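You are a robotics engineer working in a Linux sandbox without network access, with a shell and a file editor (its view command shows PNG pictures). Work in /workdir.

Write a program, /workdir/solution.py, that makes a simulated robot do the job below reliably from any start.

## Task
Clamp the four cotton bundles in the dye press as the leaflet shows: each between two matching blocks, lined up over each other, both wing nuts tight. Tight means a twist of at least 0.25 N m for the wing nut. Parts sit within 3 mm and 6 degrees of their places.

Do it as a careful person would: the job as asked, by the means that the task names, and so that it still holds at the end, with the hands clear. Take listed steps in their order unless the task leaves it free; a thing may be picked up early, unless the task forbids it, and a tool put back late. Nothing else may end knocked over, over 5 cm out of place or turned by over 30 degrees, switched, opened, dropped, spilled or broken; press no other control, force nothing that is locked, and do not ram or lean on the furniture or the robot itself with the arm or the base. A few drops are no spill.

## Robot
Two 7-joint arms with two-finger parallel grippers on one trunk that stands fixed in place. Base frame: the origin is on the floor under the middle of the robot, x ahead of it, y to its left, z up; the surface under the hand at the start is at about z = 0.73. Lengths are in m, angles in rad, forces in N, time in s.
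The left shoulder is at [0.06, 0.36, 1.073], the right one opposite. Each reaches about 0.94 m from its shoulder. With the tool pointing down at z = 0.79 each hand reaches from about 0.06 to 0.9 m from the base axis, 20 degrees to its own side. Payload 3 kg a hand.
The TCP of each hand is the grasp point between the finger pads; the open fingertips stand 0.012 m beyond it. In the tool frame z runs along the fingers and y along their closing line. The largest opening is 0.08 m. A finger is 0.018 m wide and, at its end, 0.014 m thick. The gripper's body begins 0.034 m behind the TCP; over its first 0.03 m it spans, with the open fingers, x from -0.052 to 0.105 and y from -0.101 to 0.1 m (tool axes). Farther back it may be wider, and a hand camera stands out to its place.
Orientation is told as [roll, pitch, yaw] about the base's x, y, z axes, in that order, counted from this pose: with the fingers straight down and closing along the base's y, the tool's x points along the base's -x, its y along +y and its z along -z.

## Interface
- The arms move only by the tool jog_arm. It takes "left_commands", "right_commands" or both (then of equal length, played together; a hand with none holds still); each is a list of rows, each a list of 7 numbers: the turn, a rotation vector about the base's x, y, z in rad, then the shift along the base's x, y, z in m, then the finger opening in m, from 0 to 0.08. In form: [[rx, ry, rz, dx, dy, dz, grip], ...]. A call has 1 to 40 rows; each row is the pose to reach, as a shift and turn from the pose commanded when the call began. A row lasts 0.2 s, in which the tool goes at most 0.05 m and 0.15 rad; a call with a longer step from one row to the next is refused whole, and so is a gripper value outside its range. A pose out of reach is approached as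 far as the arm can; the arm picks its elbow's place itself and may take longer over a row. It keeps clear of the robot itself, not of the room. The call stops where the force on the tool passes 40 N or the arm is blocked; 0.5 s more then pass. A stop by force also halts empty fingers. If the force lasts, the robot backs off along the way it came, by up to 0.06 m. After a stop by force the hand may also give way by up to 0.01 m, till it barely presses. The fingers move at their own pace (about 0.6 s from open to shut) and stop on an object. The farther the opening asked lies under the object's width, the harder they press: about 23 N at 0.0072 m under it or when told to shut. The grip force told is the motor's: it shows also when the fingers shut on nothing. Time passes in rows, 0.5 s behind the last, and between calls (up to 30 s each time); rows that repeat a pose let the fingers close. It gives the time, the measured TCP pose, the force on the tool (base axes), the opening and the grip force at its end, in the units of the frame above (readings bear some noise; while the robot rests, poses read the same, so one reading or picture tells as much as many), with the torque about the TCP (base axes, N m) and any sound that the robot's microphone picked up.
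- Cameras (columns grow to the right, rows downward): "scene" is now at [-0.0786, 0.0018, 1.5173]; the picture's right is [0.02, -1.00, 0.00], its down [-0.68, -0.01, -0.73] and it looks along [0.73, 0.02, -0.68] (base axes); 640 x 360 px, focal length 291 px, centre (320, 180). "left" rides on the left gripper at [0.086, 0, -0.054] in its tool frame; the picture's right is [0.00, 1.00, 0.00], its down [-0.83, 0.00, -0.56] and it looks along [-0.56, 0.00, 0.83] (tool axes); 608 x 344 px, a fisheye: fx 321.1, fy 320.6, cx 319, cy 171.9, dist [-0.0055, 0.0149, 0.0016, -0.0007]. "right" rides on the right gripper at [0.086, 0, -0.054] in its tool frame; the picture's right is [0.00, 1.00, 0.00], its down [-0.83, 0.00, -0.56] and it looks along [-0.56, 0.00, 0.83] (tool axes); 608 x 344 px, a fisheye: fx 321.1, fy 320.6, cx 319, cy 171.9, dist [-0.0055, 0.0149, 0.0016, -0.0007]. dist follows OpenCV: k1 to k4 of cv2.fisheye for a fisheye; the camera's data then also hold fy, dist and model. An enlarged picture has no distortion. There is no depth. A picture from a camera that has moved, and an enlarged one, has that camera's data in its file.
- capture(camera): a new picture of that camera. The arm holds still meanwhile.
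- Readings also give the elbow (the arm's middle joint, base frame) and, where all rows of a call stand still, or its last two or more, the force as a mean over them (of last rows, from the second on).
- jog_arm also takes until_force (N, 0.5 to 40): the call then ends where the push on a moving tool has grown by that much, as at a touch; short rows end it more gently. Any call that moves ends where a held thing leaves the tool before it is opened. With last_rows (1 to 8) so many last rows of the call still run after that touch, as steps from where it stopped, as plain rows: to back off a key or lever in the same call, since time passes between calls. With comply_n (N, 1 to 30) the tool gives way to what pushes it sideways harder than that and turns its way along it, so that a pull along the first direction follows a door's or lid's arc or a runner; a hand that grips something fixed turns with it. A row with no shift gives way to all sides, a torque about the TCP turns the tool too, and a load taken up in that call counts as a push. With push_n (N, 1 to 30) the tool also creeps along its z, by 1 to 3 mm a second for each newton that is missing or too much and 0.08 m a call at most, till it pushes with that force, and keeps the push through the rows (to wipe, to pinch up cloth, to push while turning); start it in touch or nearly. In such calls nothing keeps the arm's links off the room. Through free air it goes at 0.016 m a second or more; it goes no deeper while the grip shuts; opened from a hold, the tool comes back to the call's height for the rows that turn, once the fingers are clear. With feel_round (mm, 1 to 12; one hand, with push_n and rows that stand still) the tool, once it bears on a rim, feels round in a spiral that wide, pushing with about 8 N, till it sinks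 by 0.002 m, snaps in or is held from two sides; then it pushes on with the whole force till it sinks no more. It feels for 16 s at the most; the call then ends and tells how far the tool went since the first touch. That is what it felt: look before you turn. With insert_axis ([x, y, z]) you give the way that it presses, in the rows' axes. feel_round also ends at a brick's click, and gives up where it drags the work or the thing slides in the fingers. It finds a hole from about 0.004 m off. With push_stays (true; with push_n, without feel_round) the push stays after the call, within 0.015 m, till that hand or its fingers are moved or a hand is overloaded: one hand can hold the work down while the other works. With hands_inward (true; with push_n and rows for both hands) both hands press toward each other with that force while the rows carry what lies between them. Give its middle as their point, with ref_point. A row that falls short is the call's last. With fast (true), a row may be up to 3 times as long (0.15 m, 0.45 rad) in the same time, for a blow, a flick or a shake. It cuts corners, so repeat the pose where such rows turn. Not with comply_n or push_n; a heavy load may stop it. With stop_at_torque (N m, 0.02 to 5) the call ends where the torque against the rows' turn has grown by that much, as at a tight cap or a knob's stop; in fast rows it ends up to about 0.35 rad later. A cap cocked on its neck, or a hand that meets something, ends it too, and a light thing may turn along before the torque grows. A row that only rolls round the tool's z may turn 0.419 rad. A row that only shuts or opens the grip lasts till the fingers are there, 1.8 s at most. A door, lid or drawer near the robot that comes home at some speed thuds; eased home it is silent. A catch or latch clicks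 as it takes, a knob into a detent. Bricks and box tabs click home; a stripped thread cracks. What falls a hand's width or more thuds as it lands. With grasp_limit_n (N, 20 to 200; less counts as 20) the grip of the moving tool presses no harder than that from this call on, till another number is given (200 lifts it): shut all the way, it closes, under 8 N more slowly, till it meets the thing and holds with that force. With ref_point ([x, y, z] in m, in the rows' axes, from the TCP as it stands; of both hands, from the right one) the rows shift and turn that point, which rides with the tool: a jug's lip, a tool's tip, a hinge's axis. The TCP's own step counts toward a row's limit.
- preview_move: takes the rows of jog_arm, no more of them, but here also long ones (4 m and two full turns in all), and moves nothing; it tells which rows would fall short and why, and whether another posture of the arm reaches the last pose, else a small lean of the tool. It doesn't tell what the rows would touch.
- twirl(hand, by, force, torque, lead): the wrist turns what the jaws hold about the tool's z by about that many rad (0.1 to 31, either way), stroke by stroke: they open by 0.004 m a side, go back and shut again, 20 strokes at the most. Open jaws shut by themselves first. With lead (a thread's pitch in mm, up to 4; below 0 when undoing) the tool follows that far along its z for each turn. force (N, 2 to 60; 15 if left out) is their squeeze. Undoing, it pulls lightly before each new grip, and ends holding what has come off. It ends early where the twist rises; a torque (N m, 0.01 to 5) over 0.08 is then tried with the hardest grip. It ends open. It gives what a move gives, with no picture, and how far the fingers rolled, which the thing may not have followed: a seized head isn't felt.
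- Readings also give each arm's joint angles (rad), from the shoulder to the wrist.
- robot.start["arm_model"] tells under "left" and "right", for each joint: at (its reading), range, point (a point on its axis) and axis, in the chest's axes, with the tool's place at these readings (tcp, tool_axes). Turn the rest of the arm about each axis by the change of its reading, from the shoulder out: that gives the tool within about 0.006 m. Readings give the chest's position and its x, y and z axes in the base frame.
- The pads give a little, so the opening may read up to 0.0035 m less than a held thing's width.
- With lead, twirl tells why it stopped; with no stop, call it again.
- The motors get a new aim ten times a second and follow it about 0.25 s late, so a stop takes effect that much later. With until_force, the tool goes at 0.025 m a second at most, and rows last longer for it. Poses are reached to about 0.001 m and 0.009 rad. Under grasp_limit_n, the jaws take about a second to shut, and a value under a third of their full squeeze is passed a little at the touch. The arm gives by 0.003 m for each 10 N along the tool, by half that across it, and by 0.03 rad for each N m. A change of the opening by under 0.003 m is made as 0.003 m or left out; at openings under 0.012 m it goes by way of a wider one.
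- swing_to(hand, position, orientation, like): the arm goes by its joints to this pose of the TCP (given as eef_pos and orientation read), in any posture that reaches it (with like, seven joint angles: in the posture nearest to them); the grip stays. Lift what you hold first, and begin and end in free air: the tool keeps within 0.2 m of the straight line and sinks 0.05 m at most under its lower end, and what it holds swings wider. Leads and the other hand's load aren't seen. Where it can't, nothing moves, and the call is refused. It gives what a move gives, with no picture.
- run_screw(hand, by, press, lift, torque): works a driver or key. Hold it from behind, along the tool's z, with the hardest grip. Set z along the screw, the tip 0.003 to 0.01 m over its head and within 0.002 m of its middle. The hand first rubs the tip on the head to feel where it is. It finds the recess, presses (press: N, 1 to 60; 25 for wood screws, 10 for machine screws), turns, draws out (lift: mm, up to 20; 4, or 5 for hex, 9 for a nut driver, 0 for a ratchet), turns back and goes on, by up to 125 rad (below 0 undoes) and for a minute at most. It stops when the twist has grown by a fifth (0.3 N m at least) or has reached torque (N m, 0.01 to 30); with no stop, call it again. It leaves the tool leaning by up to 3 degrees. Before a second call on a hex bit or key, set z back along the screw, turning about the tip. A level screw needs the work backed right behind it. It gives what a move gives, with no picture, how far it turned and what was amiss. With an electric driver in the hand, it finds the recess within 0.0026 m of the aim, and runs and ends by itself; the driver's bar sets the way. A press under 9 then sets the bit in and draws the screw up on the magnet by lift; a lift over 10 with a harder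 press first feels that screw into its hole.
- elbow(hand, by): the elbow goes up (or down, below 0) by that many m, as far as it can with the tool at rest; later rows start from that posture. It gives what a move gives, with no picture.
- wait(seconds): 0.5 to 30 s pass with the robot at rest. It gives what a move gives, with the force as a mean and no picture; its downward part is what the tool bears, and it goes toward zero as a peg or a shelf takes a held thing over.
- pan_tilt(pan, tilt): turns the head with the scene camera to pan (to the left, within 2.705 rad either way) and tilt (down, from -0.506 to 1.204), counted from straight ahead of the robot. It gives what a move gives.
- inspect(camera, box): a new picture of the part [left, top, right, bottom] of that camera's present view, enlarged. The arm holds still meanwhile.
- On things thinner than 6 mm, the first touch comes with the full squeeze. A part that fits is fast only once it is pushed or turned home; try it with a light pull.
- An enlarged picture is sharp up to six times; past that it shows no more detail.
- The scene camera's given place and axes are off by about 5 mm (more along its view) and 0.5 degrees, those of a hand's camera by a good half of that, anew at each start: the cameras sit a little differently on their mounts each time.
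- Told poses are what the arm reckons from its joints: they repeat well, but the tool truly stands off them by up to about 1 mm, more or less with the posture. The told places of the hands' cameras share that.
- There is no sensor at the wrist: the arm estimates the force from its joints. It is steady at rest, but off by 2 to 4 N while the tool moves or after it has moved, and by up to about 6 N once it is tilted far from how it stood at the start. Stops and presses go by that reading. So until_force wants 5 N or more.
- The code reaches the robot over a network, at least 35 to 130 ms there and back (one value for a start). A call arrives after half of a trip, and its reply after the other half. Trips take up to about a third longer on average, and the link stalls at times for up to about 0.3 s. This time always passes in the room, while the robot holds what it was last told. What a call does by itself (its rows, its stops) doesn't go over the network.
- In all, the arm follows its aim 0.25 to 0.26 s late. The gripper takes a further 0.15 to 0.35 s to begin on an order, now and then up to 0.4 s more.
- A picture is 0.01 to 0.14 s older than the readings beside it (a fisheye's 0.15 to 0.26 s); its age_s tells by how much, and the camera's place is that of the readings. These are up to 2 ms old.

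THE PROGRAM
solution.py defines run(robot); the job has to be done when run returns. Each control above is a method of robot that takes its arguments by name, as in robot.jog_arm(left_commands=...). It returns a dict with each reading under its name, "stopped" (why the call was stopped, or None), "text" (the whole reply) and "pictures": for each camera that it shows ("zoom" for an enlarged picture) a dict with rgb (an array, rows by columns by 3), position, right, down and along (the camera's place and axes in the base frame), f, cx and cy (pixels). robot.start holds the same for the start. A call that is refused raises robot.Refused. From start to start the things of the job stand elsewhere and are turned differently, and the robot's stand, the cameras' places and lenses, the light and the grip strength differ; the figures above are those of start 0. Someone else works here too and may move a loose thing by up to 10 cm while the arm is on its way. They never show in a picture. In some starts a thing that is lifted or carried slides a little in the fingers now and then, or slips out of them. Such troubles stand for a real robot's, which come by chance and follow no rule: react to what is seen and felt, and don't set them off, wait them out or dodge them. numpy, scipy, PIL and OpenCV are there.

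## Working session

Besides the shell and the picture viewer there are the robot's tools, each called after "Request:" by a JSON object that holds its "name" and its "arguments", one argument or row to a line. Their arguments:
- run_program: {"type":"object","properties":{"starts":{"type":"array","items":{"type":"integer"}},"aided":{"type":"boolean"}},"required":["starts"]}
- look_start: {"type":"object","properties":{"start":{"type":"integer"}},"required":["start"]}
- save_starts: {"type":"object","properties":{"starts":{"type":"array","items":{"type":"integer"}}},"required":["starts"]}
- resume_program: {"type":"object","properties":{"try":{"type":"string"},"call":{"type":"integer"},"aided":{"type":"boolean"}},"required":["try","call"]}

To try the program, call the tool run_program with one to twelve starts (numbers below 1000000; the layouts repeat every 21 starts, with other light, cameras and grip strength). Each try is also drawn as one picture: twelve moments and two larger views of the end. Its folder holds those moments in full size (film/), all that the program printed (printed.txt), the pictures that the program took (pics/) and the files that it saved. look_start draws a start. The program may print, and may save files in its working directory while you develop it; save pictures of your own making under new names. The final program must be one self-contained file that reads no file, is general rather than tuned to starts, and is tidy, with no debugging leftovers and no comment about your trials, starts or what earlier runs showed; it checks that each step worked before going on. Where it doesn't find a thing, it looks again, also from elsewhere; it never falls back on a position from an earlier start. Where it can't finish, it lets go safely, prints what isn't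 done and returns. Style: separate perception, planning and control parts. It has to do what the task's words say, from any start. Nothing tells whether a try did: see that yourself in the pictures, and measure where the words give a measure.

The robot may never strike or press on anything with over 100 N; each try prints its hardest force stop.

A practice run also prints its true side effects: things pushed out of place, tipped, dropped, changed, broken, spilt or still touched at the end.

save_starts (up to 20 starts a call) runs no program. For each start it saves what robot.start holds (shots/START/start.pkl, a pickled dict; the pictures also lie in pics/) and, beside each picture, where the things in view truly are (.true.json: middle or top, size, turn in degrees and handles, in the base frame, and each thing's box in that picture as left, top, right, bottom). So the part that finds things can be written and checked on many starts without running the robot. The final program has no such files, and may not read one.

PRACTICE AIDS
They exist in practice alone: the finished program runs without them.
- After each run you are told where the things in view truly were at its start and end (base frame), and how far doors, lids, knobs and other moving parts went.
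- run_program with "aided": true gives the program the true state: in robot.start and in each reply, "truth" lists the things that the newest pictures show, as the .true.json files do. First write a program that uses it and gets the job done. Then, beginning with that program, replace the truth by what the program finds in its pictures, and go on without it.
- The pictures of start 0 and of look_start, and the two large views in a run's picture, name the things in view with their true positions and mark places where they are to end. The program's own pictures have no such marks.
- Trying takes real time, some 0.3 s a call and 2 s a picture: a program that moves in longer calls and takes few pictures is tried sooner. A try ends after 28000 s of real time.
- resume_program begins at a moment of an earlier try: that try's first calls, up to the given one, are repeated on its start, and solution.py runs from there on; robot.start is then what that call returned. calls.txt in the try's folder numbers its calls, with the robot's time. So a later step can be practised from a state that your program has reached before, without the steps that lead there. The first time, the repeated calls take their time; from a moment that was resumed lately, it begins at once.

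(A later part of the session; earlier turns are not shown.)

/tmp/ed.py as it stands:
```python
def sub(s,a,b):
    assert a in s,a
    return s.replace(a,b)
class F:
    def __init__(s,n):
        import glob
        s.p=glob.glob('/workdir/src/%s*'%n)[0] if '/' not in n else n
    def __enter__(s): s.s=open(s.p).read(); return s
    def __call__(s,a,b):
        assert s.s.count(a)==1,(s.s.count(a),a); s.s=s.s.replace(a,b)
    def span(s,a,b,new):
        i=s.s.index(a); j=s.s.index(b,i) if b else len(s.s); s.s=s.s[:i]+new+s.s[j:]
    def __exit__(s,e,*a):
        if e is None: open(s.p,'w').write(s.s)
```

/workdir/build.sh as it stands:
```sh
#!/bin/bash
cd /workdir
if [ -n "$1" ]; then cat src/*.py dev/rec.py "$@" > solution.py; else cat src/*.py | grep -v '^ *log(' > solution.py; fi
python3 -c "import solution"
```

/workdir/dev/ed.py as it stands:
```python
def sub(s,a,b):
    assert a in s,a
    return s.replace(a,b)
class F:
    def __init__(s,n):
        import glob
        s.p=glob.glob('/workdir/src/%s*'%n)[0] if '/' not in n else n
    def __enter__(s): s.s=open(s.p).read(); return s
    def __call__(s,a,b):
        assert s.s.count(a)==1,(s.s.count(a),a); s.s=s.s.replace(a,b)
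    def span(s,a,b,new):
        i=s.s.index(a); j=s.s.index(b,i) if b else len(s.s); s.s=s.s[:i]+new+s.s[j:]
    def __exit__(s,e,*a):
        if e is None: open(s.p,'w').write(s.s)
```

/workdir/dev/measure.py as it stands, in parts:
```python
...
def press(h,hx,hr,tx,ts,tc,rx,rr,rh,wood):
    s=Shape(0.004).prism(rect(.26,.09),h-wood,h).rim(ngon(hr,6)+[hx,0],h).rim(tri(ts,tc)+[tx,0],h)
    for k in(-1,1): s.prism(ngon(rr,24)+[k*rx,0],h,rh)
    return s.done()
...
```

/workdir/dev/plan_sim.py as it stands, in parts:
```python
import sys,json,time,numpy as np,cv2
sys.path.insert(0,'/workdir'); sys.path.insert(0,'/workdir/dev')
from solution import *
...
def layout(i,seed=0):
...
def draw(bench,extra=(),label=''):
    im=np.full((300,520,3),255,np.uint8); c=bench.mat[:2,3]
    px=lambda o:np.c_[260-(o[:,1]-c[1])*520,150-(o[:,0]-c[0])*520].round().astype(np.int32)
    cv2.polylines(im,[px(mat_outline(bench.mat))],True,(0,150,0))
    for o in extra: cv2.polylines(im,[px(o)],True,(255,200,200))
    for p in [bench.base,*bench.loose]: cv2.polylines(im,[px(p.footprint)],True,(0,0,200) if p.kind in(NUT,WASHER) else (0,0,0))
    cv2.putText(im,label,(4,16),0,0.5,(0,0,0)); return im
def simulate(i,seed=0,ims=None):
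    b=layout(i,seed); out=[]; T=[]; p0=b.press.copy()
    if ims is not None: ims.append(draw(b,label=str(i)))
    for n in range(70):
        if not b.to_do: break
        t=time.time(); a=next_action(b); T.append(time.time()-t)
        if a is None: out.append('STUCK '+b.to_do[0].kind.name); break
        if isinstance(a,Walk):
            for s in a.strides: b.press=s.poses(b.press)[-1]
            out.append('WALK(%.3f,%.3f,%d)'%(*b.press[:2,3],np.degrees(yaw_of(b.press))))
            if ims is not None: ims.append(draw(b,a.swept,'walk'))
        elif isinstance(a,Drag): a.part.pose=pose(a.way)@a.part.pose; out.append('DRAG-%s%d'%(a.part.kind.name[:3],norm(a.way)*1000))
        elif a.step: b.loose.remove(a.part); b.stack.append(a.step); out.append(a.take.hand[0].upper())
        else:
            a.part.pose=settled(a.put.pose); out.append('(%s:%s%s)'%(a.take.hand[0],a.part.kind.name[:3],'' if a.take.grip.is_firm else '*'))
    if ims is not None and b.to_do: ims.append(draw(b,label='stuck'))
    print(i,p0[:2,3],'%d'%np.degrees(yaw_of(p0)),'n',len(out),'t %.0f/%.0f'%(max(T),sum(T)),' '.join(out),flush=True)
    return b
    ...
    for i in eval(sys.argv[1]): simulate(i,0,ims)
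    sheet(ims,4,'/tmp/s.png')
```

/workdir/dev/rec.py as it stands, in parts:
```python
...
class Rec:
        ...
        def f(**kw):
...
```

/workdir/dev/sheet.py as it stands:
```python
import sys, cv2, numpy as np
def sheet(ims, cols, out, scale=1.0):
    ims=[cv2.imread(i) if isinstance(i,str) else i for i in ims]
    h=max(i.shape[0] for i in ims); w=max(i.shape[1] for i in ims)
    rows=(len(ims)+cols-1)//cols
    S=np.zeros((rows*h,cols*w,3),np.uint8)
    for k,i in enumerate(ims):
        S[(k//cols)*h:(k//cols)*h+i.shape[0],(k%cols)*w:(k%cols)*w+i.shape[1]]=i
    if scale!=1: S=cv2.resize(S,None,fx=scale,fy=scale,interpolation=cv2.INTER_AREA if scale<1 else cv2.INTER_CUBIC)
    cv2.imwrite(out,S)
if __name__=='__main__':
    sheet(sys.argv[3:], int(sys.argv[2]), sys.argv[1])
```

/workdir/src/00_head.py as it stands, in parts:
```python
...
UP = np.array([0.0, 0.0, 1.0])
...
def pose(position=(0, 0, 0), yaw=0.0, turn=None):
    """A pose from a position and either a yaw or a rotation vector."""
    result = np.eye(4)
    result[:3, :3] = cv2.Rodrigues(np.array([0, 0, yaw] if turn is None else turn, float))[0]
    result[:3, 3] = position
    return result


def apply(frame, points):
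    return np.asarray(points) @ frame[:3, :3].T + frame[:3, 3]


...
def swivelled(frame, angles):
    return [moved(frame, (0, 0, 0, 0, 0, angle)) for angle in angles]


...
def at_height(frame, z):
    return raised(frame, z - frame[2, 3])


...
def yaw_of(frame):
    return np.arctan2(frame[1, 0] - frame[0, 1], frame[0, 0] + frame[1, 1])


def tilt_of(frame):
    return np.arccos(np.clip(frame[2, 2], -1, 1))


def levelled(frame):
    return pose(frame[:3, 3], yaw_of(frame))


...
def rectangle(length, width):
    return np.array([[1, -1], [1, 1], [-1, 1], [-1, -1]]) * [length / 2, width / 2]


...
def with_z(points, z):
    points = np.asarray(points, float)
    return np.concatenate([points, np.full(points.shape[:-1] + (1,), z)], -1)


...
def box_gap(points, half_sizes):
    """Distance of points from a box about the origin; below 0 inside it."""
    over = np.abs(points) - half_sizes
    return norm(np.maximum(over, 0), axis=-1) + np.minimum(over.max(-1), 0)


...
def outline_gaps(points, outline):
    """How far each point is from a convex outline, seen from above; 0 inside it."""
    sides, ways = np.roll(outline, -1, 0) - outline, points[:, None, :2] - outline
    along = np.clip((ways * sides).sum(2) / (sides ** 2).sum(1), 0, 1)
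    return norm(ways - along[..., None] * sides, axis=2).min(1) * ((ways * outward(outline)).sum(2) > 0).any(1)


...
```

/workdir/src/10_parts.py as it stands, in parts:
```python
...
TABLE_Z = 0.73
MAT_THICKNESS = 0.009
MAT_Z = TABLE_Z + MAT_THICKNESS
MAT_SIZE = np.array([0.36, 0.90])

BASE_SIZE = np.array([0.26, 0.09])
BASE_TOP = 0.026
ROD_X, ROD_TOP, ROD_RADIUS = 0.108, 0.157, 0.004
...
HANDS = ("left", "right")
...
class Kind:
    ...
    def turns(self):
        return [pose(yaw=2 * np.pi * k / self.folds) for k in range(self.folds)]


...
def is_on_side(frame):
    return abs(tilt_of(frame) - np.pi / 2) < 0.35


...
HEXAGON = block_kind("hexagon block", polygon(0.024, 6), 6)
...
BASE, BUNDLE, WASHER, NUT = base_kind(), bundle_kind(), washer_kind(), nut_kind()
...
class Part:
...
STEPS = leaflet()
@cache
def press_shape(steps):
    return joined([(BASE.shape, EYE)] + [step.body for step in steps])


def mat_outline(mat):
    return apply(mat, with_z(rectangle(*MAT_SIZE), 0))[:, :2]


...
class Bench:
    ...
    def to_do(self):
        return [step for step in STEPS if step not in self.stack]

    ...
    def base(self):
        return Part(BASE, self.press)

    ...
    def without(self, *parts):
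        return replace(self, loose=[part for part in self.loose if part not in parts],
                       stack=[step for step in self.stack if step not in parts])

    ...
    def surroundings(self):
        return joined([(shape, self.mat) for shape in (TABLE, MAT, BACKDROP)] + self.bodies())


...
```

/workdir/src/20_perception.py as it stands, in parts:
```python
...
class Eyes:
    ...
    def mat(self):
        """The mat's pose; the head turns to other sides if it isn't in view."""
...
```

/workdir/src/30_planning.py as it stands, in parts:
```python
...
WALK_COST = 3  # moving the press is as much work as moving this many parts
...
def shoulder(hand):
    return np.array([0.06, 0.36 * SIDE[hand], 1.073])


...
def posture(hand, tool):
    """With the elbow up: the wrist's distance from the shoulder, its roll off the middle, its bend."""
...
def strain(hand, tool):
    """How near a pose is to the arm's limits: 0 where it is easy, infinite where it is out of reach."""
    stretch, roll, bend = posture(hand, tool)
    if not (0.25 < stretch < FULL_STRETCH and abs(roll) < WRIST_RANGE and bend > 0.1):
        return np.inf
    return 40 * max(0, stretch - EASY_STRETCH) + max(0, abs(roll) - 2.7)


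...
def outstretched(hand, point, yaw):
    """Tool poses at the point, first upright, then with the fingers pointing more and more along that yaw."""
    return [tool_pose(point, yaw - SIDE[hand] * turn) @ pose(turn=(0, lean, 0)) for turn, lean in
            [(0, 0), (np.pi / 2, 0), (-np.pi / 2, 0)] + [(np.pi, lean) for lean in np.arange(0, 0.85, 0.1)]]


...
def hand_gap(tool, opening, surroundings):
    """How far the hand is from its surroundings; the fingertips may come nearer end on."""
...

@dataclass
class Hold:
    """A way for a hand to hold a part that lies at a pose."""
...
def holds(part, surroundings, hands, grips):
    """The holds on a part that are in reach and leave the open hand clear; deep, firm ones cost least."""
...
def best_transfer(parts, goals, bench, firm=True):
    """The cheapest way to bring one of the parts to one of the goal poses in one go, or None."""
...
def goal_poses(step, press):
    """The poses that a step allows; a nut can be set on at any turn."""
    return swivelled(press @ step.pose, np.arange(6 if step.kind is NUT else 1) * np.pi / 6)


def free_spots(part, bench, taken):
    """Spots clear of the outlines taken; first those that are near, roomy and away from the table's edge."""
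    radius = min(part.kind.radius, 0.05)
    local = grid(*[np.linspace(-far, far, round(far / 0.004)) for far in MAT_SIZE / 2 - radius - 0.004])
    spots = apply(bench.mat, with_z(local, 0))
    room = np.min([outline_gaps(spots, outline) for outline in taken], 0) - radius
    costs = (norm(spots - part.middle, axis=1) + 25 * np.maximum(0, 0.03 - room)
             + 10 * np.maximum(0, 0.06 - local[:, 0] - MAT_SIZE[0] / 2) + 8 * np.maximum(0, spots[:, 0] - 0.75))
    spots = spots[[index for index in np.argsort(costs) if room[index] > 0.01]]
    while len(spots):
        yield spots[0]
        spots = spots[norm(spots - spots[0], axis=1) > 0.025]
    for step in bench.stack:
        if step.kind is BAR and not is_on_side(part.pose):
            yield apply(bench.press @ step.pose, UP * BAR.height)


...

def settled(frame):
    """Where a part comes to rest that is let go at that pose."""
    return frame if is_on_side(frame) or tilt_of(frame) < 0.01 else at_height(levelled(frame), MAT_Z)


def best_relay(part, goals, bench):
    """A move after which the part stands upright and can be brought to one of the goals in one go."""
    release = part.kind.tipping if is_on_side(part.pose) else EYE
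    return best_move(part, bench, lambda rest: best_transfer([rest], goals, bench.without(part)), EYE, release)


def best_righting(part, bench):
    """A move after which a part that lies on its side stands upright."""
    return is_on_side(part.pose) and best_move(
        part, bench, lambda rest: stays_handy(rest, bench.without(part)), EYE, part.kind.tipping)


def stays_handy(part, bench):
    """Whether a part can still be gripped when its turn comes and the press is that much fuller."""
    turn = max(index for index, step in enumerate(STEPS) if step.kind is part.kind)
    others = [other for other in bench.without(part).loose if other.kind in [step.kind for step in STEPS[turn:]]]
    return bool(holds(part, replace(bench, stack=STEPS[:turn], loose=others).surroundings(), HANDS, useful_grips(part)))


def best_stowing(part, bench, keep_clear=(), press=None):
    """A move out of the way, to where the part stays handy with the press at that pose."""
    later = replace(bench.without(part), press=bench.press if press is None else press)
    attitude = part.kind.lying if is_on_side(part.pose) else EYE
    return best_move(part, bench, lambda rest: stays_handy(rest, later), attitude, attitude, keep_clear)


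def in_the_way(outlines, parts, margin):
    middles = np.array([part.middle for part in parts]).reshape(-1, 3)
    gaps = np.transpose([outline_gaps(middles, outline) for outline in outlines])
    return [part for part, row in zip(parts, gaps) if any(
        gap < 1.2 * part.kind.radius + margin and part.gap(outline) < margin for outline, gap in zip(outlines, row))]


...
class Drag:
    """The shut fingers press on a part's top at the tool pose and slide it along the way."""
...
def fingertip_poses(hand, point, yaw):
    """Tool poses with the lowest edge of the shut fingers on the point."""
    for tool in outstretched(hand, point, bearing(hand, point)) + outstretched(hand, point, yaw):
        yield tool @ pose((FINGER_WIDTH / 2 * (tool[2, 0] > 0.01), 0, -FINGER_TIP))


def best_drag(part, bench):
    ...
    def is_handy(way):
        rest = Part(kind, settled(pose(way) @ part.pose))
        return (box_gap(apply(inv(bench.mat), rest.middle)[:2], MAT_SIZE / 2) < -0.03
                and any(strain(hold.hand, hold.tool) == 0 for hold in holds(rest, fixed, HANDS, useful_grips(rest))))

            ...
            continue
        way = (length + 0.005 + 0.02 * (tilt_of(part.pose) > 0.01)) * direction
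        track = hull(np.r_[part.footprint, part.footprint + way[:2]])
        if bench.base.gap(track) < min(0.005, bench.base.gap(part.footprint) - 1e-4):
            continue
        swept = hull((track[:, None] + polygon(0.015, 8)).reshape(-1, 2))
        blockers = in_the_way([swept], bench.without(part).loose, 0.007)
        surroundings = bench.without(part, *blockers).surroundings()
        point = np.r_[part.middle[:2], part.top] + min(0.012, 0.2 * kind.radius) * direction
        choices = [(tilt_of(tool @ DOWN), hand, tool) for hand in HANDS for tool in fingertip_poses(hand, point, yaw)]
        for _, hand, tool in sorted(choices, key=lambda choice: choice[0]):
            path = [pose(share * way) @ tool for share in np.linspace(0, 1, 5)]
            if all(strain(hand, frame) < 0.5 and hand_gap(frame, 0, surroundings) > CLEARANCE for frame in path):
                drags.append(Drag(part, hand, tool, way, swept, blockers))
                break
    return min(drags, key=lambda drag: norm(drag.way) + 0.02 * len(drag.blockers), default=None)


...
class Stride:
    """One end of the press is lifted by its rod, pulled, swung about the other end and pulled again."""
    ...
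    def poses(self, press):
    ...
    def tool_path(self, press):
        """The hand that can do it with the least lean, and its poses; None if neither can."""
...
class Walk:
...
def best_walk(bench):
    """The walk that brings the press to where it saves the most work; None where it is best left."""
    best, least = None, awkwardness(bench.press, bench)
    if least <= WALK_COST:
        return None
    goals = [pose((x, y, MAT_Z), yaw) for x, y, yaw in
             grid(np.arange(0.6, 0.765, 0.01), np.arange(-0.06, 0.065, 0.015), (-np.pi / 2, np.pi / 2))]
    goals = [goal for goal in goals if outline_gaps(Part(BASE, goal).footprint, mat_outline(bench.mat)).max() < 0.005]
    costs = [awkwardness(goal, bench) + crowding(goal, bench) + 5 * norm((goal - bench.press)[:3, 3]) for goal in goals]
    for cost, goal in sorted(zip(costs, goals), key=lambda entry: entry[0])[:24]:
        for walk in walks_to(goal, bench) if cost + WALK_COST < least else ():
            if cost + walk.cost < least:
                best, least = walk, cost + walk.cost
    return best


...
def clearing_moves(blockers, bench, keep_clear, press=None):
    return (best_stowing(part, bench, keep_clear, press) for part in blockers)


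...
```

```bash
cd /workdir && PYTHONPATH=dev python3 - <<'E'
from ed import F
with F('30') as f:
    f.span('def walks_to','def awkwardness','''def walk_of(strides, bench):
    """The walk that the strides make; None if they are out of reach or swing the press off the mat."""
    paths = [[bench.press]]
    for stride in strides:
        paths.append(stride.poses(paths[-1][-1]))
    swept = [apply(frame, with_z(BASE.outline, 0))[:, :2] for path in paths for frame in path]
    overhang = outline_gaps(np.concatenate(swept), mat_outline(bench.mat))
    if overhang.max() > overhang[:4].max() + 0.01 or not all(
            stride.tool_path(path[-1]) for stride, path in zip(strides, paths)):
        return None
    blockers = in_the_way(swept, bench.loose, 0.007)
    effort = sum(1 + 40 * part.kind.radius for part in blockers) + 4 * norm(np.diff(swept, axis=0), axis=2).max(1).sum()
    return Walk(paths[-1][-1], strides, swept, blockers, WALK_COST + effort)


def stride_pairs(press, goal):
    """The ways to bring the press to the goal in two strides."""
    length = BASE_SIZE[0]
    for end, overshoot in product((-1, 1), np.arange(0, 0.13, 0.02)):
        way = apply(inv(press) @ goal, (end * (length / 2 + overshoot), 0, 0)) * end + (length / 2, 0, 0)
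        swing = np.arcsin(np.clip(way[1] / length, -1, 1))
        pull = way[0] - length * np.cos(swing)
        if abs(way[1]) < length and pull > -0.003:
            yield [Stride(end, max(0, pull), yaw_of(press) + swing, 0), Stride(-end, 0, yaw_of(goal), overshoot)]


''')
    f.span('''    for cost, goal in sorted(zip(costs''','# ---- What to do','''    for cost, goal in sorted(zip(costs, goals), key=lambda entry: entry[0])[:40]:
        for strides in stride_pairs(bench.press, goal) if cost + WALK_COST + 1 < least else ():
            walk = walk_of(strides, bench)
            if walk and cost + walk.cost < least:
                best, least = walk, cost + walk.cost
    return best if least < np.inf else best_approach(bench)


def best_approach(bench):
    """Where two strides don't suffice: the single one that brings the farther rod nearest."""
    def remoteness(walk):
        rods = apply(walk.goal, [[x, 0, ROD_TOP] for x in (-ROD_X, ROD_X)])
        return max(min(norm(rod - shoulder(hand)) for hand in HANDS) for rod in rods) + 0.003 * walk.cost

    walks = (walk_of([Stride(end, pull, yaw_of(bench.press) + swing, pull)], bench)
             for end, pull, swing in product((-1, 1), np.arange(0.01, 0.075, 0.01), np.arange(-0.8, 0.9, 0.2)))
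    return min(filter(None, walks), key=remoteness, default=None)


''')
    f('''        yield from clearing_moves(drag.blockers, bench, [drag.swept]) if drag.blockers else [drag]
''','''        yield from clearing_moves(drag.blockers, bench, [drag.swept])
        yield drag if not drag.blockers and norm(drag.way) > 0.01 else None
''')
E
./build.sh; cat > /tmp/d.py <<'E'
import sys; sys.path.insert(0,'/workdir/dev')
from plan_sim import *
b=layout(110); fixed=replace(b,loose=[]).surroundings()
for k in range(3,12):
    xs=[x for x in np.arange(0.8,1,0.002) if strain('left',list(fingertip_poses('left',np.array([x,0.36,0.751]),0))[k])<0.5]
    t=list(fingertip_poses('left',np.array([0.9,0.36,0.751]),0))[k]
    print((k-3)/10,max(xs),hand_gap(t,0,fixed),posture('left',t))
ims=[]
b=simulate(114,0,ims); 
if b.loose:
  p=b.loose[0]; print(p.pose[:3,3],b.mat[:3,3],len(b.stack))
  top=pose(apply(b.press@STEPS[13].pose,UP*0.014))
  print([(h.hand,round(h.cost,2)) for x in swivelled(top,np.arange(6)*np.pi/6) for h in holds(Part(NUT,x),b.without(p).surroundings(),HANDS,NUT.grips[:2])])
simulate(126,0,ims)
sheet(ims,3,'/tmp/s.png')
E
timeout 560 python3 /tmp/d.py | cut -c1-300
```

```text
0.0 0.8460000000000001 0.015000000000000013 (np.float64(0.7590210800761729), np.float64(-2.356592653589793), np.float64(1.4346752467127728))
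0.1 0.8580000000000001 0.01498501249583406 (np.float64(0.7479612650283248), np.float64(-2.356592653589793), np.float64(1.3205164349654934))
0.2 0.8760000000000001 0.014940199733523785 (np.float64(0.7295203729875567), np.float64(-2.356592653589793), np.float64(1.201299325563606))
0.3 0.8940000000000001 0.014866009467376817 (np.float64(0.7129263606307407), np.float64(-2.356592653589793), np.float64(0.9563267322766823))
0.4 0.9080000000000001 0.014763182982008627 (np.float64(0.6984821240424429), np.float64(-2.356592653589793), np.float64(0.7328149360941747))
0.5 0.9200000000000002 0.014632747685671132 (np.float64(0.6864717894610879), np.float64(-2.356592653589793), np.float64(0.5479353263841391))
0.6 0.9300000000000002 0.01447600684472905 (np.float64(0.6771476316651566), np.float64(-2.356592653589793), np.float64(0.3799515806081341))
0.7 0.9380000000000002 0.012915923951022638 (np.float64(0.6707164152942442), np.float64(-2.356592653589793), np.float64(0.22376580120995676))
0.8 0.9420000000000002 0.009322858342835354 (np.float64(0.6673266918030546), np.float64(-2.3565926535897925), np.float64(0.07783919177971953))
114 [0.862 0.033] -89 n 29 t 9/57 (r:was) (r:was) (l:win*) (l:win*) (r:cot) WALK(0.710,-0.030,-90) L L R R L L (l:rou) (l:squ) DRAG-mid95 L L L R R L L DRAG-cla105 R R R L (l:win*) STUCK wing nut
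[0.707 0.165 0.739] [0.826 0.033 0.739] 17
[('left', np.float64(0.26)), ('right', np.float64(0.26)), ('left', np.float64(0.26)), ('right', np.float64(0.26)), ('left', np.float64(0.26)), ('right', np.float64(0.26)), ('left', np.float64(0.26)), ('right', np.float64(0.26)), ('left', np.float64(0.26)), ('right', np.float64(0.26)), ('left', np.fl
126 [0.882 0.04 ] 177 n 4 t 9/26 (l:rou) (r:was) DRAG-tri25 STUCK triangle block
```

View /tmp/s.png

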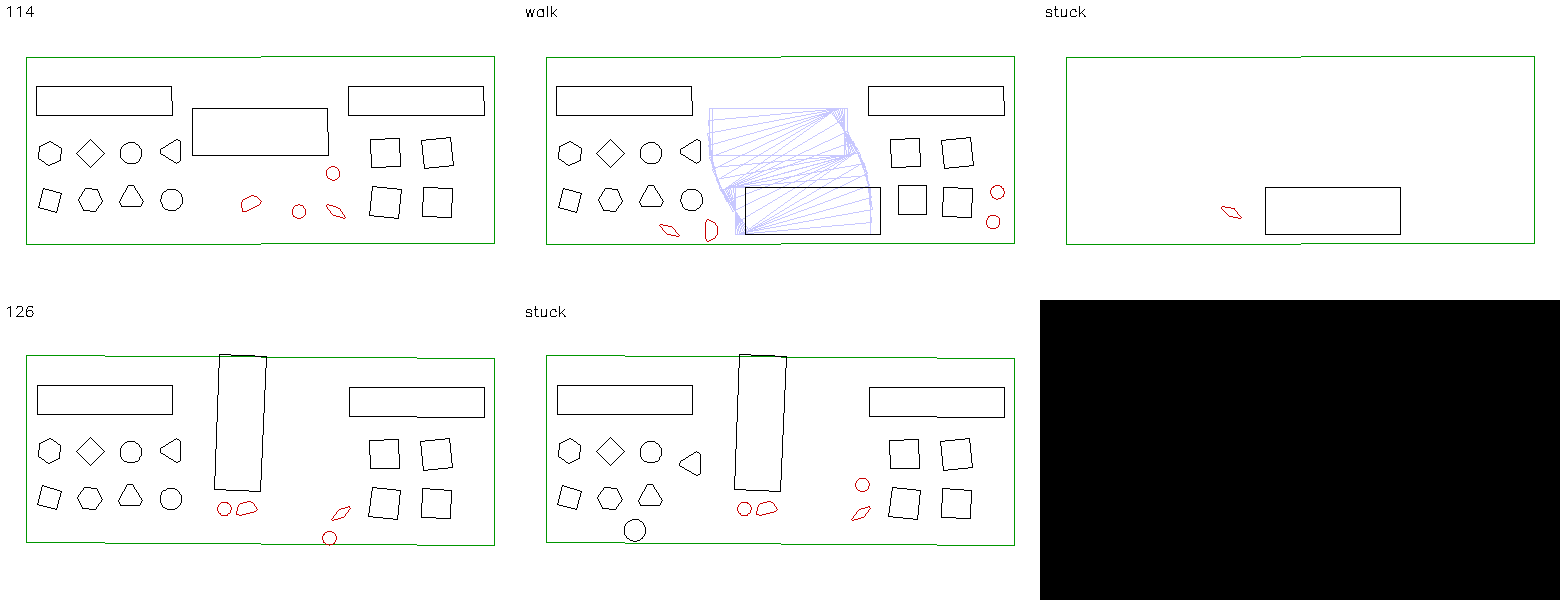

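```bash
cd /workdir && PYTHONPATH=dev python3 - <<'E'
from ed import F
with F('30') as f:
    f('''        return (outline_gaps(rest.footprint, mat_outline(bench.mat)).max() < 0.01
                and not in_the_way(taken, [rest], 0.009) and not in_the_way([rest.footprint], others, 0.009))
''','''        return rest.pose[2, 3] > MAT_Z + BASE_TOP or (
            outline_gaps(rest.footprint, mat_outline(bench.mat)).max() < 0.01
            and not in_the_way(taken, [rest], 0.009) and not in_the_way([rest.footprint], others, 0.009))
''')
    f('''        for _, hand, tool in sorted(choices, key=lambda choice: choice[0]):
            path = [pose(share * way) @ tool for share in np.linspace(0, 1, 5)]
''','''        for most, (_, hand, tool) in product((1, 0.5), sorted(choices, key=lambda choice: choice[0])):
            path = [pose(share * way) @ tool for share in np.linspace(0, most, 5)]
''')
    f('Drag(part, hand, tool, way, swept','Drag(part, hand, tool, most * way, swept')
    f.span('def clearing_moves','def next_action','''def stowings(parts, bench, keep_clear=(), press=None):
    return (best_stowing(part, bench, keep_clear, press) for part in parts)


def draggings(parts, bench):
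    for drag in filter(None, (best_drag(part, bench) for part in parts)):
        yield from stowings(drag.blockers, bench, [drag.swept])
        yield drag if not drag.blockers and norm(drag.way) > 0.01 else None


def options(bench):
    """What could be done toward the leaflet's next step, the best first; None for what isn't possible."""
    step, strays = bench.to_do[0], in_the_way([bench.base.footprint], bench.loose, 1e-6)
    yield from stowings([part for part in strays if part.kind is not step.kind], bench)

    walk = None if bench.stack else best_walk(bench)
    later = replace(bench, press=walk.goal) if walk else bench
    cramped = [part for part in bench.loose if not stays_handy(part, later)]
    if walk:
        yield from stowings(walk.blockers + cramped, bench, walk.swept, walk.goal)
        yield from draggings(walk.blockers, bench)
        yield walk
    yield from stowings([part for part in cramped if part.kind is not step.kind], bench)

    parts = [part for part in bench.loose if part.kind is step.kind]
    parts, goals = [part for part in parts if part in strays] or parts, goal_poses(step, bench.press)
    transfer = best_transfer(parts, goals, bench)
    yield transfer and replace(transfer, step=step)
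    yield from (best_relay(part, goals, bench) for part in parts)
    yield from (best_righting(part, bench) for part in parts)
    yield from stowings([part for part in parts if part in cramped or 0.01 < tilt_of(part.pose) < 1.2], bench)
    yield from draggings(parts, bench)


''')
E
./build.sh && (timeout 570 python3 dev/plan_sim.py '[110,114,126,*range(140,150)]' & timeout 570 python3 dev/plan_sim.py 'range(127,140)'; wait) | sed 's/ [LR]\b//g' | cut -c1-260
```

```text
127 [ 0.869 -0.012] 173 n 31 t 6/42 (l:was) (r:was) (r:win*) (l:rou) DRAG-win25 (r:win) WALK(0.680,-0.045,-90) (l:rou) (l:squ) DRAG-mid95 (r:win*) DRAG-cla84 (r:win*)
110 [ 0.877 -0.05 ] -90 n 16 t 9/52 (r:rou*) (r:was) (l:was) (r:win) (r:win) (l:rou*) WALK(0.730,-0.000,-90) DRAG-tri37 DRAG-tri25 STUCK middle board
114 [0.862 0.033] -89 n 31 t 9/57 (r:was) (r:was) (l:win*) (l:win*) (r:cot) WALK(0.710,-0.030,-90) (l:rou) (l:squ) DRAG-mid95 DRAG-cla62 DRAG-cla55 (l:win*) (l:win)
128 [ 0.883 -0.001] -89 n 35 t 9/83 (r:was*) (r:was) (l:win) (l:win*) (l:rou*) (r:cot*) DRAG-tri55 WALK(0.710,-0.045,-90) (l:squ) (l:squ) DRAG-mid67 DRAG-mid65 (r:was) DRAG-cla67 DRAG-cla55 (l:win*) (l:win)
129 [0.736 0.044] -91 n 24 t 1/5 (l:was) (l:win*) (l:win*) (r:cot) (l:win*) (l:win*)
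130 [0.69  0.053] -89 n 20 t 0/4 (l:win*) (r:win*)
126 [0.882 0.04 ] 177 n 23 t 6/34 (l:rou) (r:was) WALK(0.700,0.045,-90) (l:rou) (l:squ) DRAG-mid62 DRAG-mid55 DRAG-cla95 STUCK washer
140 [0.793 0.048] -89 n 24 t 3/12 (l:win*) (r:win*) WALK(0.730,0.000,-90) DRAG-cla34 (l:win*) (l:win*)
131 [ 0.814 -0.015] -90 n 28 t 7/33 (l:rou) (r:was) (l:win) (l:win) WALK(0.730,-0.001,-90) (l:tri) (l:rou) (l:squ) DRAG-mid55 DRAG-cla44
132 [0.706 0.078] 179 n 20 t 4/7 WALK(0.730,-0.000,90) (r:cla)
133 [0.802 0.044] -90 n 28 t 5/20 (l:was) (l:win*) (l:win*) WALK(0.730,-0.000,-90) (l:rou) (l:squ) DRAG-mid34 DRAG-cla44 (r:win*) (r:win*)
141 [0.878 0.034] -91 n 29 t 8/43 (l:was) (r:was*) (l:win) (r:win) WALK(0.730,-0.000,-90) (l:tri*) (l:rou) (l:squ) DRAG-mid67 DRAG-mid65 DRAG-cla115
134 [ 0.746 -0.034] -89 n 25 t 5/23 (l:was) (l:tri) (r:win*) (l:win*) WALK(0.720,-0.015,-90) (r:win*) (r:win*)
135 [0.755 0.018] -89 n 21 t 5/11 (r:was) WALK(0.730,-0.000,-90) (r:win*)
142 [0.824 0.089] 178 n 30 t 6/48 (l:was*) (r:win*) (r:win) (l:was) (l:was) (l:was) WALK(0.720,0.015,-90) (l:rou) (l:squ) DRAG-mid44 DRAG-cla44 (r:win*)
143 [0.789 0.005] -88 n 26 t 7/27 (r:was) (l:was) (r:win) (l:win*) WALK(0.730,0.000,-89) (l:tri) DRAG-cla34 (l:win*)
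144 [0.776 0.025] -90 n 22 t 3/11 (l:win*) (l:win) WALK(0.730,0.002,-90) (r:win*)
136 [0.849 0.013] -91 n 31 t 8/59 (l:was) (r:win*) (r:win) (l:rou) (r:was) WALK(0.730,0.000,-90) (l:rou) (l:squ) (l:was) DRAG-mid95 DRAG-cla75 (r:win) (r:win*)
137 [0.832 0.038] -91 n 29 t 8/46 (l:was) (r:win*) (r:win*) (r:was) WALK(0.730,-0.000,-90) (l:rou) (l:squ) DRAG-mid75 DRAG-cla65 (r:win*) (r:win*)
145 [ 0.818 -0.046] -90 n 14 t 8/48 (l:rou) (r:was) (l:was) (r:win) (r:win) WALK(0.680,-0.000,-90) (l:rou) STUCK middle board
138 [0.734 0.001] -88 n 20 t 0/4 (l:win*) (l:win*)
146 [ 0.713 -0.011] -89 n 23 t 1/5 (l:win*) (r:win*) (l:win*) (l:win*) (r:win*)
139 [ 0.813 -0.   ] -91 n 29 t 8/42 (l:was) (l:was) (r:win*) (r:win*) WALK(0.670,-0.030,-90) (l:rou) (l:squ) DRAG-mid65 DRAG-cla34 (r:win*) (r:win*)
147 [ 0.843 -0.037] -89 n 30 t 9/48 (l:rou) (r:was*) (r:win*) (r:win*) WALK(0.680,0.015,-90) (l:rou) (l:squ) DRAG-mid75 DRAG-cla92 DRAG-cla45 (r:win*) (r:win*)
148 [0.83  0.028] -89 n 29 t 8/45 (l:was) (r:win) (r:win*) (r:cot) (r:was) WALK(0.700,-0.015,-89) (l:rou) (l:squ) DRAG-mid65 DRAG-cla85 (r:win*)
149 [0.689 0.013] -88 n 21 t 1/5 (r:win*) (l:win*) (l:win*)
```

```bash
cd /workdir && cat > /tmp/d.py <<'E'
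import sys; sys.path.insert(0,'/workdir/dev')
from plan_sim import *
ims=[]
for i in (110,145):
    b=simulate(i,0,ims); d=best_drag(b.loose[0],b)
    print(b.loose[0].pose[:3,3],d and (d.way,[(p.kind.name,p.middle,len(holds(p,b.without(p).surroundings(),HANDS,p.kind.grips))) for p in d.blockers]))
    if d: ims[-1]=draw(b,[d.swept])
sheet(ims,3,'/tmp/s.png')
E
timeout 560 python3 /tmp/d.py | cut -c1-300
```

```text
110 [ 0.877 -0.05 ] -90 n 16 t 9/55 (r:rou*) (r:was) (l:was) (r:win) (r:win) (l:rou*) WALK(0.730,-0.000,-90) L L R R DRAG-tri37 DRAG-tri25 L L STUCK middle board
[0.944 0.249 0.739] None
145 [ 0.818 -0.046] -90 n 14 t 8/50 (l:rou) (r:was) (l:was) (r:win) (r:win) WALK(0.680,-0.000,-90) L L R R L L (l:rou) STUCK middle board
[0.879 0.253 0.739] (array([-0.065,  0.001,  0.   ]), [('square block', array([0.779, 0.281, 0.746]), 0)])
```

View /tmp/s.png

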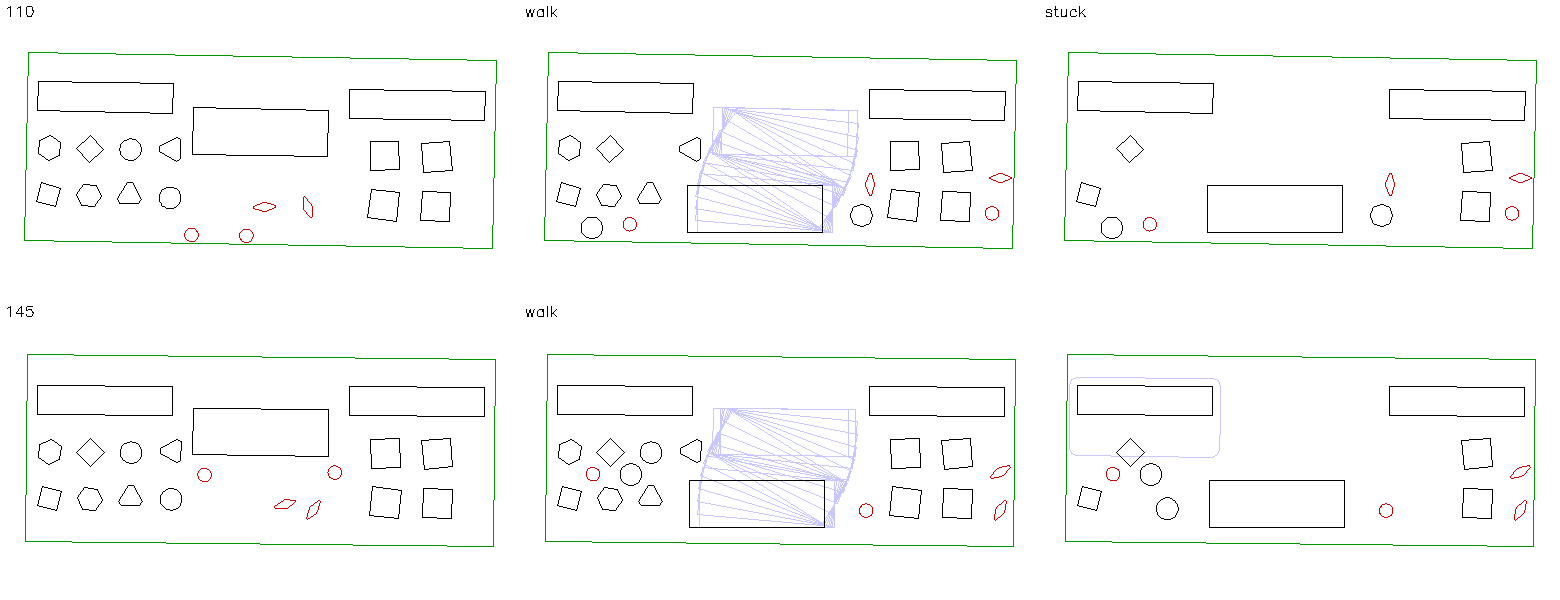

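```bash
cd /workdir && PYTHONPATH=dev python3 - <<'E'
from ed import F
with F('10') as f:
    f('''MAT_SIZE = np.array([0.36, 0.90])
''','''MAT_SIZE = np.array([0.36, 0.90])
WORK_SIZE = MAT_SIZE + [0, 0.24]  # the mat and a strip of the table on either side
''')
    f('''@cache
def press_shape''','''def past_mat(mat, points):
    """How far points lie beyond the edge of the mat; below 0 on it."""
    return box_gap(apply(inv(mat), points)[..., :2], MAT_SIZE / 2)


@cache
def press_shape''')
with F('30') as f:
    f('''for far in MAT_SIZE / 2 - radius - 0.004])
    spots = apply(bench.mat, with_z(local, 0))
''','''for far in WORK_SIZE / 2 - radius - 0.004])
    past = box_gap(local, MAT_SIZE / 2)
    local = np.c_[local, -MAT_THICKNESS * (past > 0)][np.abs(past - 0.005) > radius + 0.008]
    spots = apply(bench.mat, local)
''')
    f('''25 * np.maximum(0, 0.03 - room)''','''40 * np.maximum(0, 0.03 - room)''')
    f('''        return rest.pose[2, 3] > MAT_Z + BASE_TOP or (
            outline_gaps(rest.footprint, mat_outline(bench.mat)).max() < 0.01
            and not in_the_way(taken, [rest], 0.009) and not in_the_way([rest.footprint], others, 0.009))
''','''        past = past_mat(bench.mat, with_z(rest.footprint, 0))
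        return rest.pose[2, 3] > MAT_Z + BASE_TOP or not (
            past.min() < 0 < past.max() or in_the_way(taken, [rest], 0.009) or in_the_way([rest.footprint], others, 0.009))
''')
    f.span('def settled','def best_relay','''def settled(frame, mat):
    """Where a part comes to rest that is let go at that pose."""
    if is_on_side(frame) or tilt_of(frame) < 0.01:
        return frame
    return at_height(levelled(frame), MAT_Z if past_mat(mat, frame[:3, 3]) < 0 else TABLE_Z)


''')
    f('''settled(pose(way) @ part.pose))
        return (box_gap(apply(inv(bench.mat), rest.middle)[:2], MAT_SIZE / 2) < -0.03
''','''settled(pose(way) @ part.pose, bench.mat))
        return (past_mat(bench.mat, rest.middle) < -0.03
''')
    f('min(0.012, 0.2 * kind.radius)','min(0.018, 0.2 * kind.radius)')
    f('np.arange(0, 0.85, 0.1)','np.arange(0, 0.95, 0.1)')
    f('strain(hand, frame) < 0.5 and hand_gap','strain(hand, frame) < 0.8 - 0.4 * most and hand_gap')
    f('''    overhang = outline_gaps(np.concatenate(swept), mat_outline(bench.mat))
    if overhang.max() > overhang[:4].max() + 0.01 or not all(
''','''    overhang = past_mat(bench.mat, with_z(swept, 0))
    if overhang.max() > overhang[0].max(initial=0) + 0.01 or not all(
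''')
    f('''outline_gaps(Part(BASE, goal).footprint, mat_outline(bench.mat)).max() < 0.005]''','''past_mat(bench.mat, apply(goal, with_z(BASE.outline, 0))).max() < 0.005]''')
with F('10') as f:
    f.span('def mat_outline','def past_mat','')
with F('dev/plan_sim.py') as f:
    f('settled(a.put.pose)','settled(a.put.pose,b.mat)'); f('mat_outline(bench.mat)','apply(bench.mat,with_z(rectangle(*MAT_SIZE),0))')
E
./build.sh && (timeout 570 python3 dev/plan_sim.py '[110,145,*range(5)]' & timeout 570 python3 dev/plan_sim.py '[128,*range(5,10),147]'; wait) | sed 's/ [LR]\b//g' | cut -c1-260
```

```text
Traceback (most recent call last):
  File "<stdin>", line 54, in <module>
  File "/workdir/dev/ed.py", line 12, in span
    i=s.s.index(a); j=s.s.index(b,i) if b else len(s.s); s.s=s.s[:i]+new+s.s[j:]
                      ~~~~~~~~~^^^^^
ValueError: substring not found
Traceback (most recent call last):
  File "/workdir/dev/plan_sim.py", line 57, in <module>
    for i in eval(sys.argv[1]): simulate(i,0,ims)
                                ~~~~~~~~^^^^^^^^^
  File "/workdir/dev/plan_sim.py", line 51, in simulate
    a.part.pose=settled(a.put.pose); out.append('(%s:%s%s)'%(a.take.hand[0],a.part.kind.name[:3],'' if a.take.grip.is_firm else '*'))
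                ~~~~~~~^^^^^^^^^^^^
TypeError: settled() missing 1 required positional argument: 'mat'
Traceback (most recent call last):
  File "/workdir/dev/plan_sim.py", line 57, in <module>
    for i in eval(sys.argv[1]): simulate(i,0,ims)
                                ~~~~~~~~^^^^^^^^^
  File "/workdir/dev/plan_sim.py", line 51, in simulate
    a.part.pose=settled(a.put.pose); out.append('(%s:%s%s)'%(a.take.hand[0],a.part.kind.name[:3],'' if a.take.grip.is_firm else '*'))
                ~~~~~~~^^^^^^^^^^^^
TypeError: settled() missing 1 required positional argument: 'mat'
```

```bash
cd /workdir && PYTHONPATH=dev python3 - <<'E'
from ed import F
with F('10') as f:
    f.span('def mat_outline','@dataclass\nclass Bench','')
with F('dev/plan_sim.py') as f:
    f('settled(a.put.pose)','settled(a.put.pose,b.mat)'); f('mat_outline(bench.mat)','apply(bench.mat,with_z(rectangle(*MAT_SIZE),0))')
E
./build.sh && (timeout 570 python3 dev/plan_sim.py '[110,145,*range(5)]' & timeout 570 python3 dev/plan_sim.py '[128,*range(5,10),147]'; wait) | sed 's/ [LR]\b//g' | cut -c1-260
```

```text
110 [ 0.877 -0.05 ] -90 n 33 t 10/69 (l:rou) (r:was) (l:was) (r:win) (r:win) (l:rou*) WALK(0.730,-0.000,-90) DRAG-tri37 DRAG-tri25 (l:squ) (l:squ) DRAG-mid62 DRAG-mid65 DRAG-cla105 (r:win)
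128 [ 0.883 -0.001] -89 n 12 t 11/79 (r:was*) (r:was) (r:win) (l:win*) (l:rou*) (r:cot*) WALK(0.720,-0.045,-89) (l:tri*) (l:squ) DRAG-hex25 STUCK hexagon block
5 [ 0.673 -0.042] -90 n 20 t 1/4 (r:win*) (r:win*)
145 [ 0.818 -0.046] -90 n 28 t 8/51 (l:rou) (r:was) (l:was) (r:win) (r:win) WALK(0.680,-0.000,-90) (l:rou) (l:squ) DRAG-mid65 DRAG-cla55
0 [0.794 0.054] 177 n 23 t 6/22 (l:was) (r:win) (l:win*) WALK(0.730,0.000,-89) (r:win*)
1 [0.72  0.054] -90 n 23 t 0/5 (l:win*) (l:win*) (r:cot) (l:win*) (r:win*)
6 [ 0.872 -0.006] -90 n 33 t 10/64 (l:rou) (r:was*) (r:win) (r:win*) (r:was) WALK(0.720,0.015,-90) (l:tri*) (l:rou) (l:squ) DRAG-mid67 DRAG-mid55 DRAG-cla105 (r:was) (r:win) (r:win*)
7 [ 0.778 -0.004] -89 n 22 t 3/12 (l:tri) WALK(0.730,0.000,-90) DRAG-win84 (r:win*)
8 [ 0.717 -0.037] -89 n 18 t 0/3
9 [0.79  0.024] 174 n 21 t 6/15 (r:win*) WALK(0.710,-0.030,-89) (r:win*)
2 [0.864 0.025] -90 n 30 t 9/55 (l:was) (r:was) (r:win*) (r:win) (r:cot) WALK(0.700,-0.030,-90) (l:rou) (l:squ) DRAG-mid95 DRAG-cla62 DRAG-cla55 (r:win*)
3 [ 0.777 -0.035] -90 n 24 t 6/21 (r:was) (l:win*) (l:win) WALK(0.710,-0.030,-90) (l:tri) (r:win*)
147 [ 0.843 -0.037] -89 n 29 t 9/46 (l:rou) (r:was*) (r:win*) (r:win*) WALK(0.680,0.015,-90) (l:rou) (l:squ) DRAG-mid75 DRAG-cla85 (r:win*) (r:win*)
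4 [ 0.83 -0.04] -90 n 30 t 8/51 (l:was) (l:rou) (r:was) (r:win*) (r:win*) WALK(0.710,-0.030,-90) (l:rou) (l:squ) DRAG-mid65 DRAG-cla65 (r:win*) (r:win*)
```

```bash
cd /workdir && cat > /tmp/d.py <<'E'
import sys; sys.path.insert(0,'/workdir/dev')
from plan_sim import *
ims=[]
for i in (128,):
    b=simulate(i,0,ims); print(len(b.stack),b.press[:3,3])
    g=goal_poses(b.to_do[0],b.press)
    print([(h.hand,round(h.cost,2)) for h in holds(Part(HEXAGON,g[0]),b.surroundings(),HANDS,HEXAGON.grips[:2])])
    print([round(strain('left',g[0]@t@HEXAGON.grips[0].tool),2) for t in HEXAGON.turns()],[round(hand_gap(g[0]@t@HEXAGON.grips[0].tool,0.052,b.surroundings()),4) for t in HEXAGON.turns()],[posture('left',g[0]@t@HEXAGON.grips[0].tool)[1] for t in HEXAGON.turns()])
    for p in b.loose:
        if p.kind is HEXAGON: print(p.middle,[(h.hand,round(h.cost,2)) for h in holds(p,b.without(p).surroundings(),HANDS,HEXAGON.grips[:2])])
sheet(ims,3,'/tmp/s.png')
E
timeout 560 python3 /tmp/d.py | sed 's/np.float64//g' | cut -c1-400
```

```text
128 [ 0.883 -0.001] -89 n 12 t 9/72 (r:was*) (r:was) (r:win) (l:win*) (l:rou*) (r:cot*) WALK(0.720,-0.045,-89) L (l:tri*) (l:squ) DRAG-hex25 STUCK hexagon block
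1 [ 0.72  -0.045  0.739]
[('right', (0.4))]
[inf, inf, inf, inf, inf, inf] [(0.0002), (-0.004), (-0.004), (-0.017), (-0.004), (-0.004)] [(-0.19048696393015874), (0.8567105872664391), (1.903908138463036), (2.9511056896596344), (-2.2848820663233544), (-1.2376845151267561)]
[0.819 0.404 0.746] [('left', (0.28)), ('left', (0.36)), ('left', (0.28)), ('left', (0.36)), ('left', (0.28)), ('left', (0.36)), ('left', (0.32)), ('left', (0.39)), ('left', (0.28)), ('left', (0.36)), ('left', (0.28)), ('left', (0.36))]
[0.754 0.327 0.746] [('left', (0.28)), ('left', (0.36)), ('left', (0.28)), ('left', (0.36)), ('left', (0.28)), ('left', (0.36)), ('left', (0.28)), ('left', (0.36)), ('left', (0.49)), ('left', (0.57)), ('left', (0.28)), ('left', (0.36))]
```

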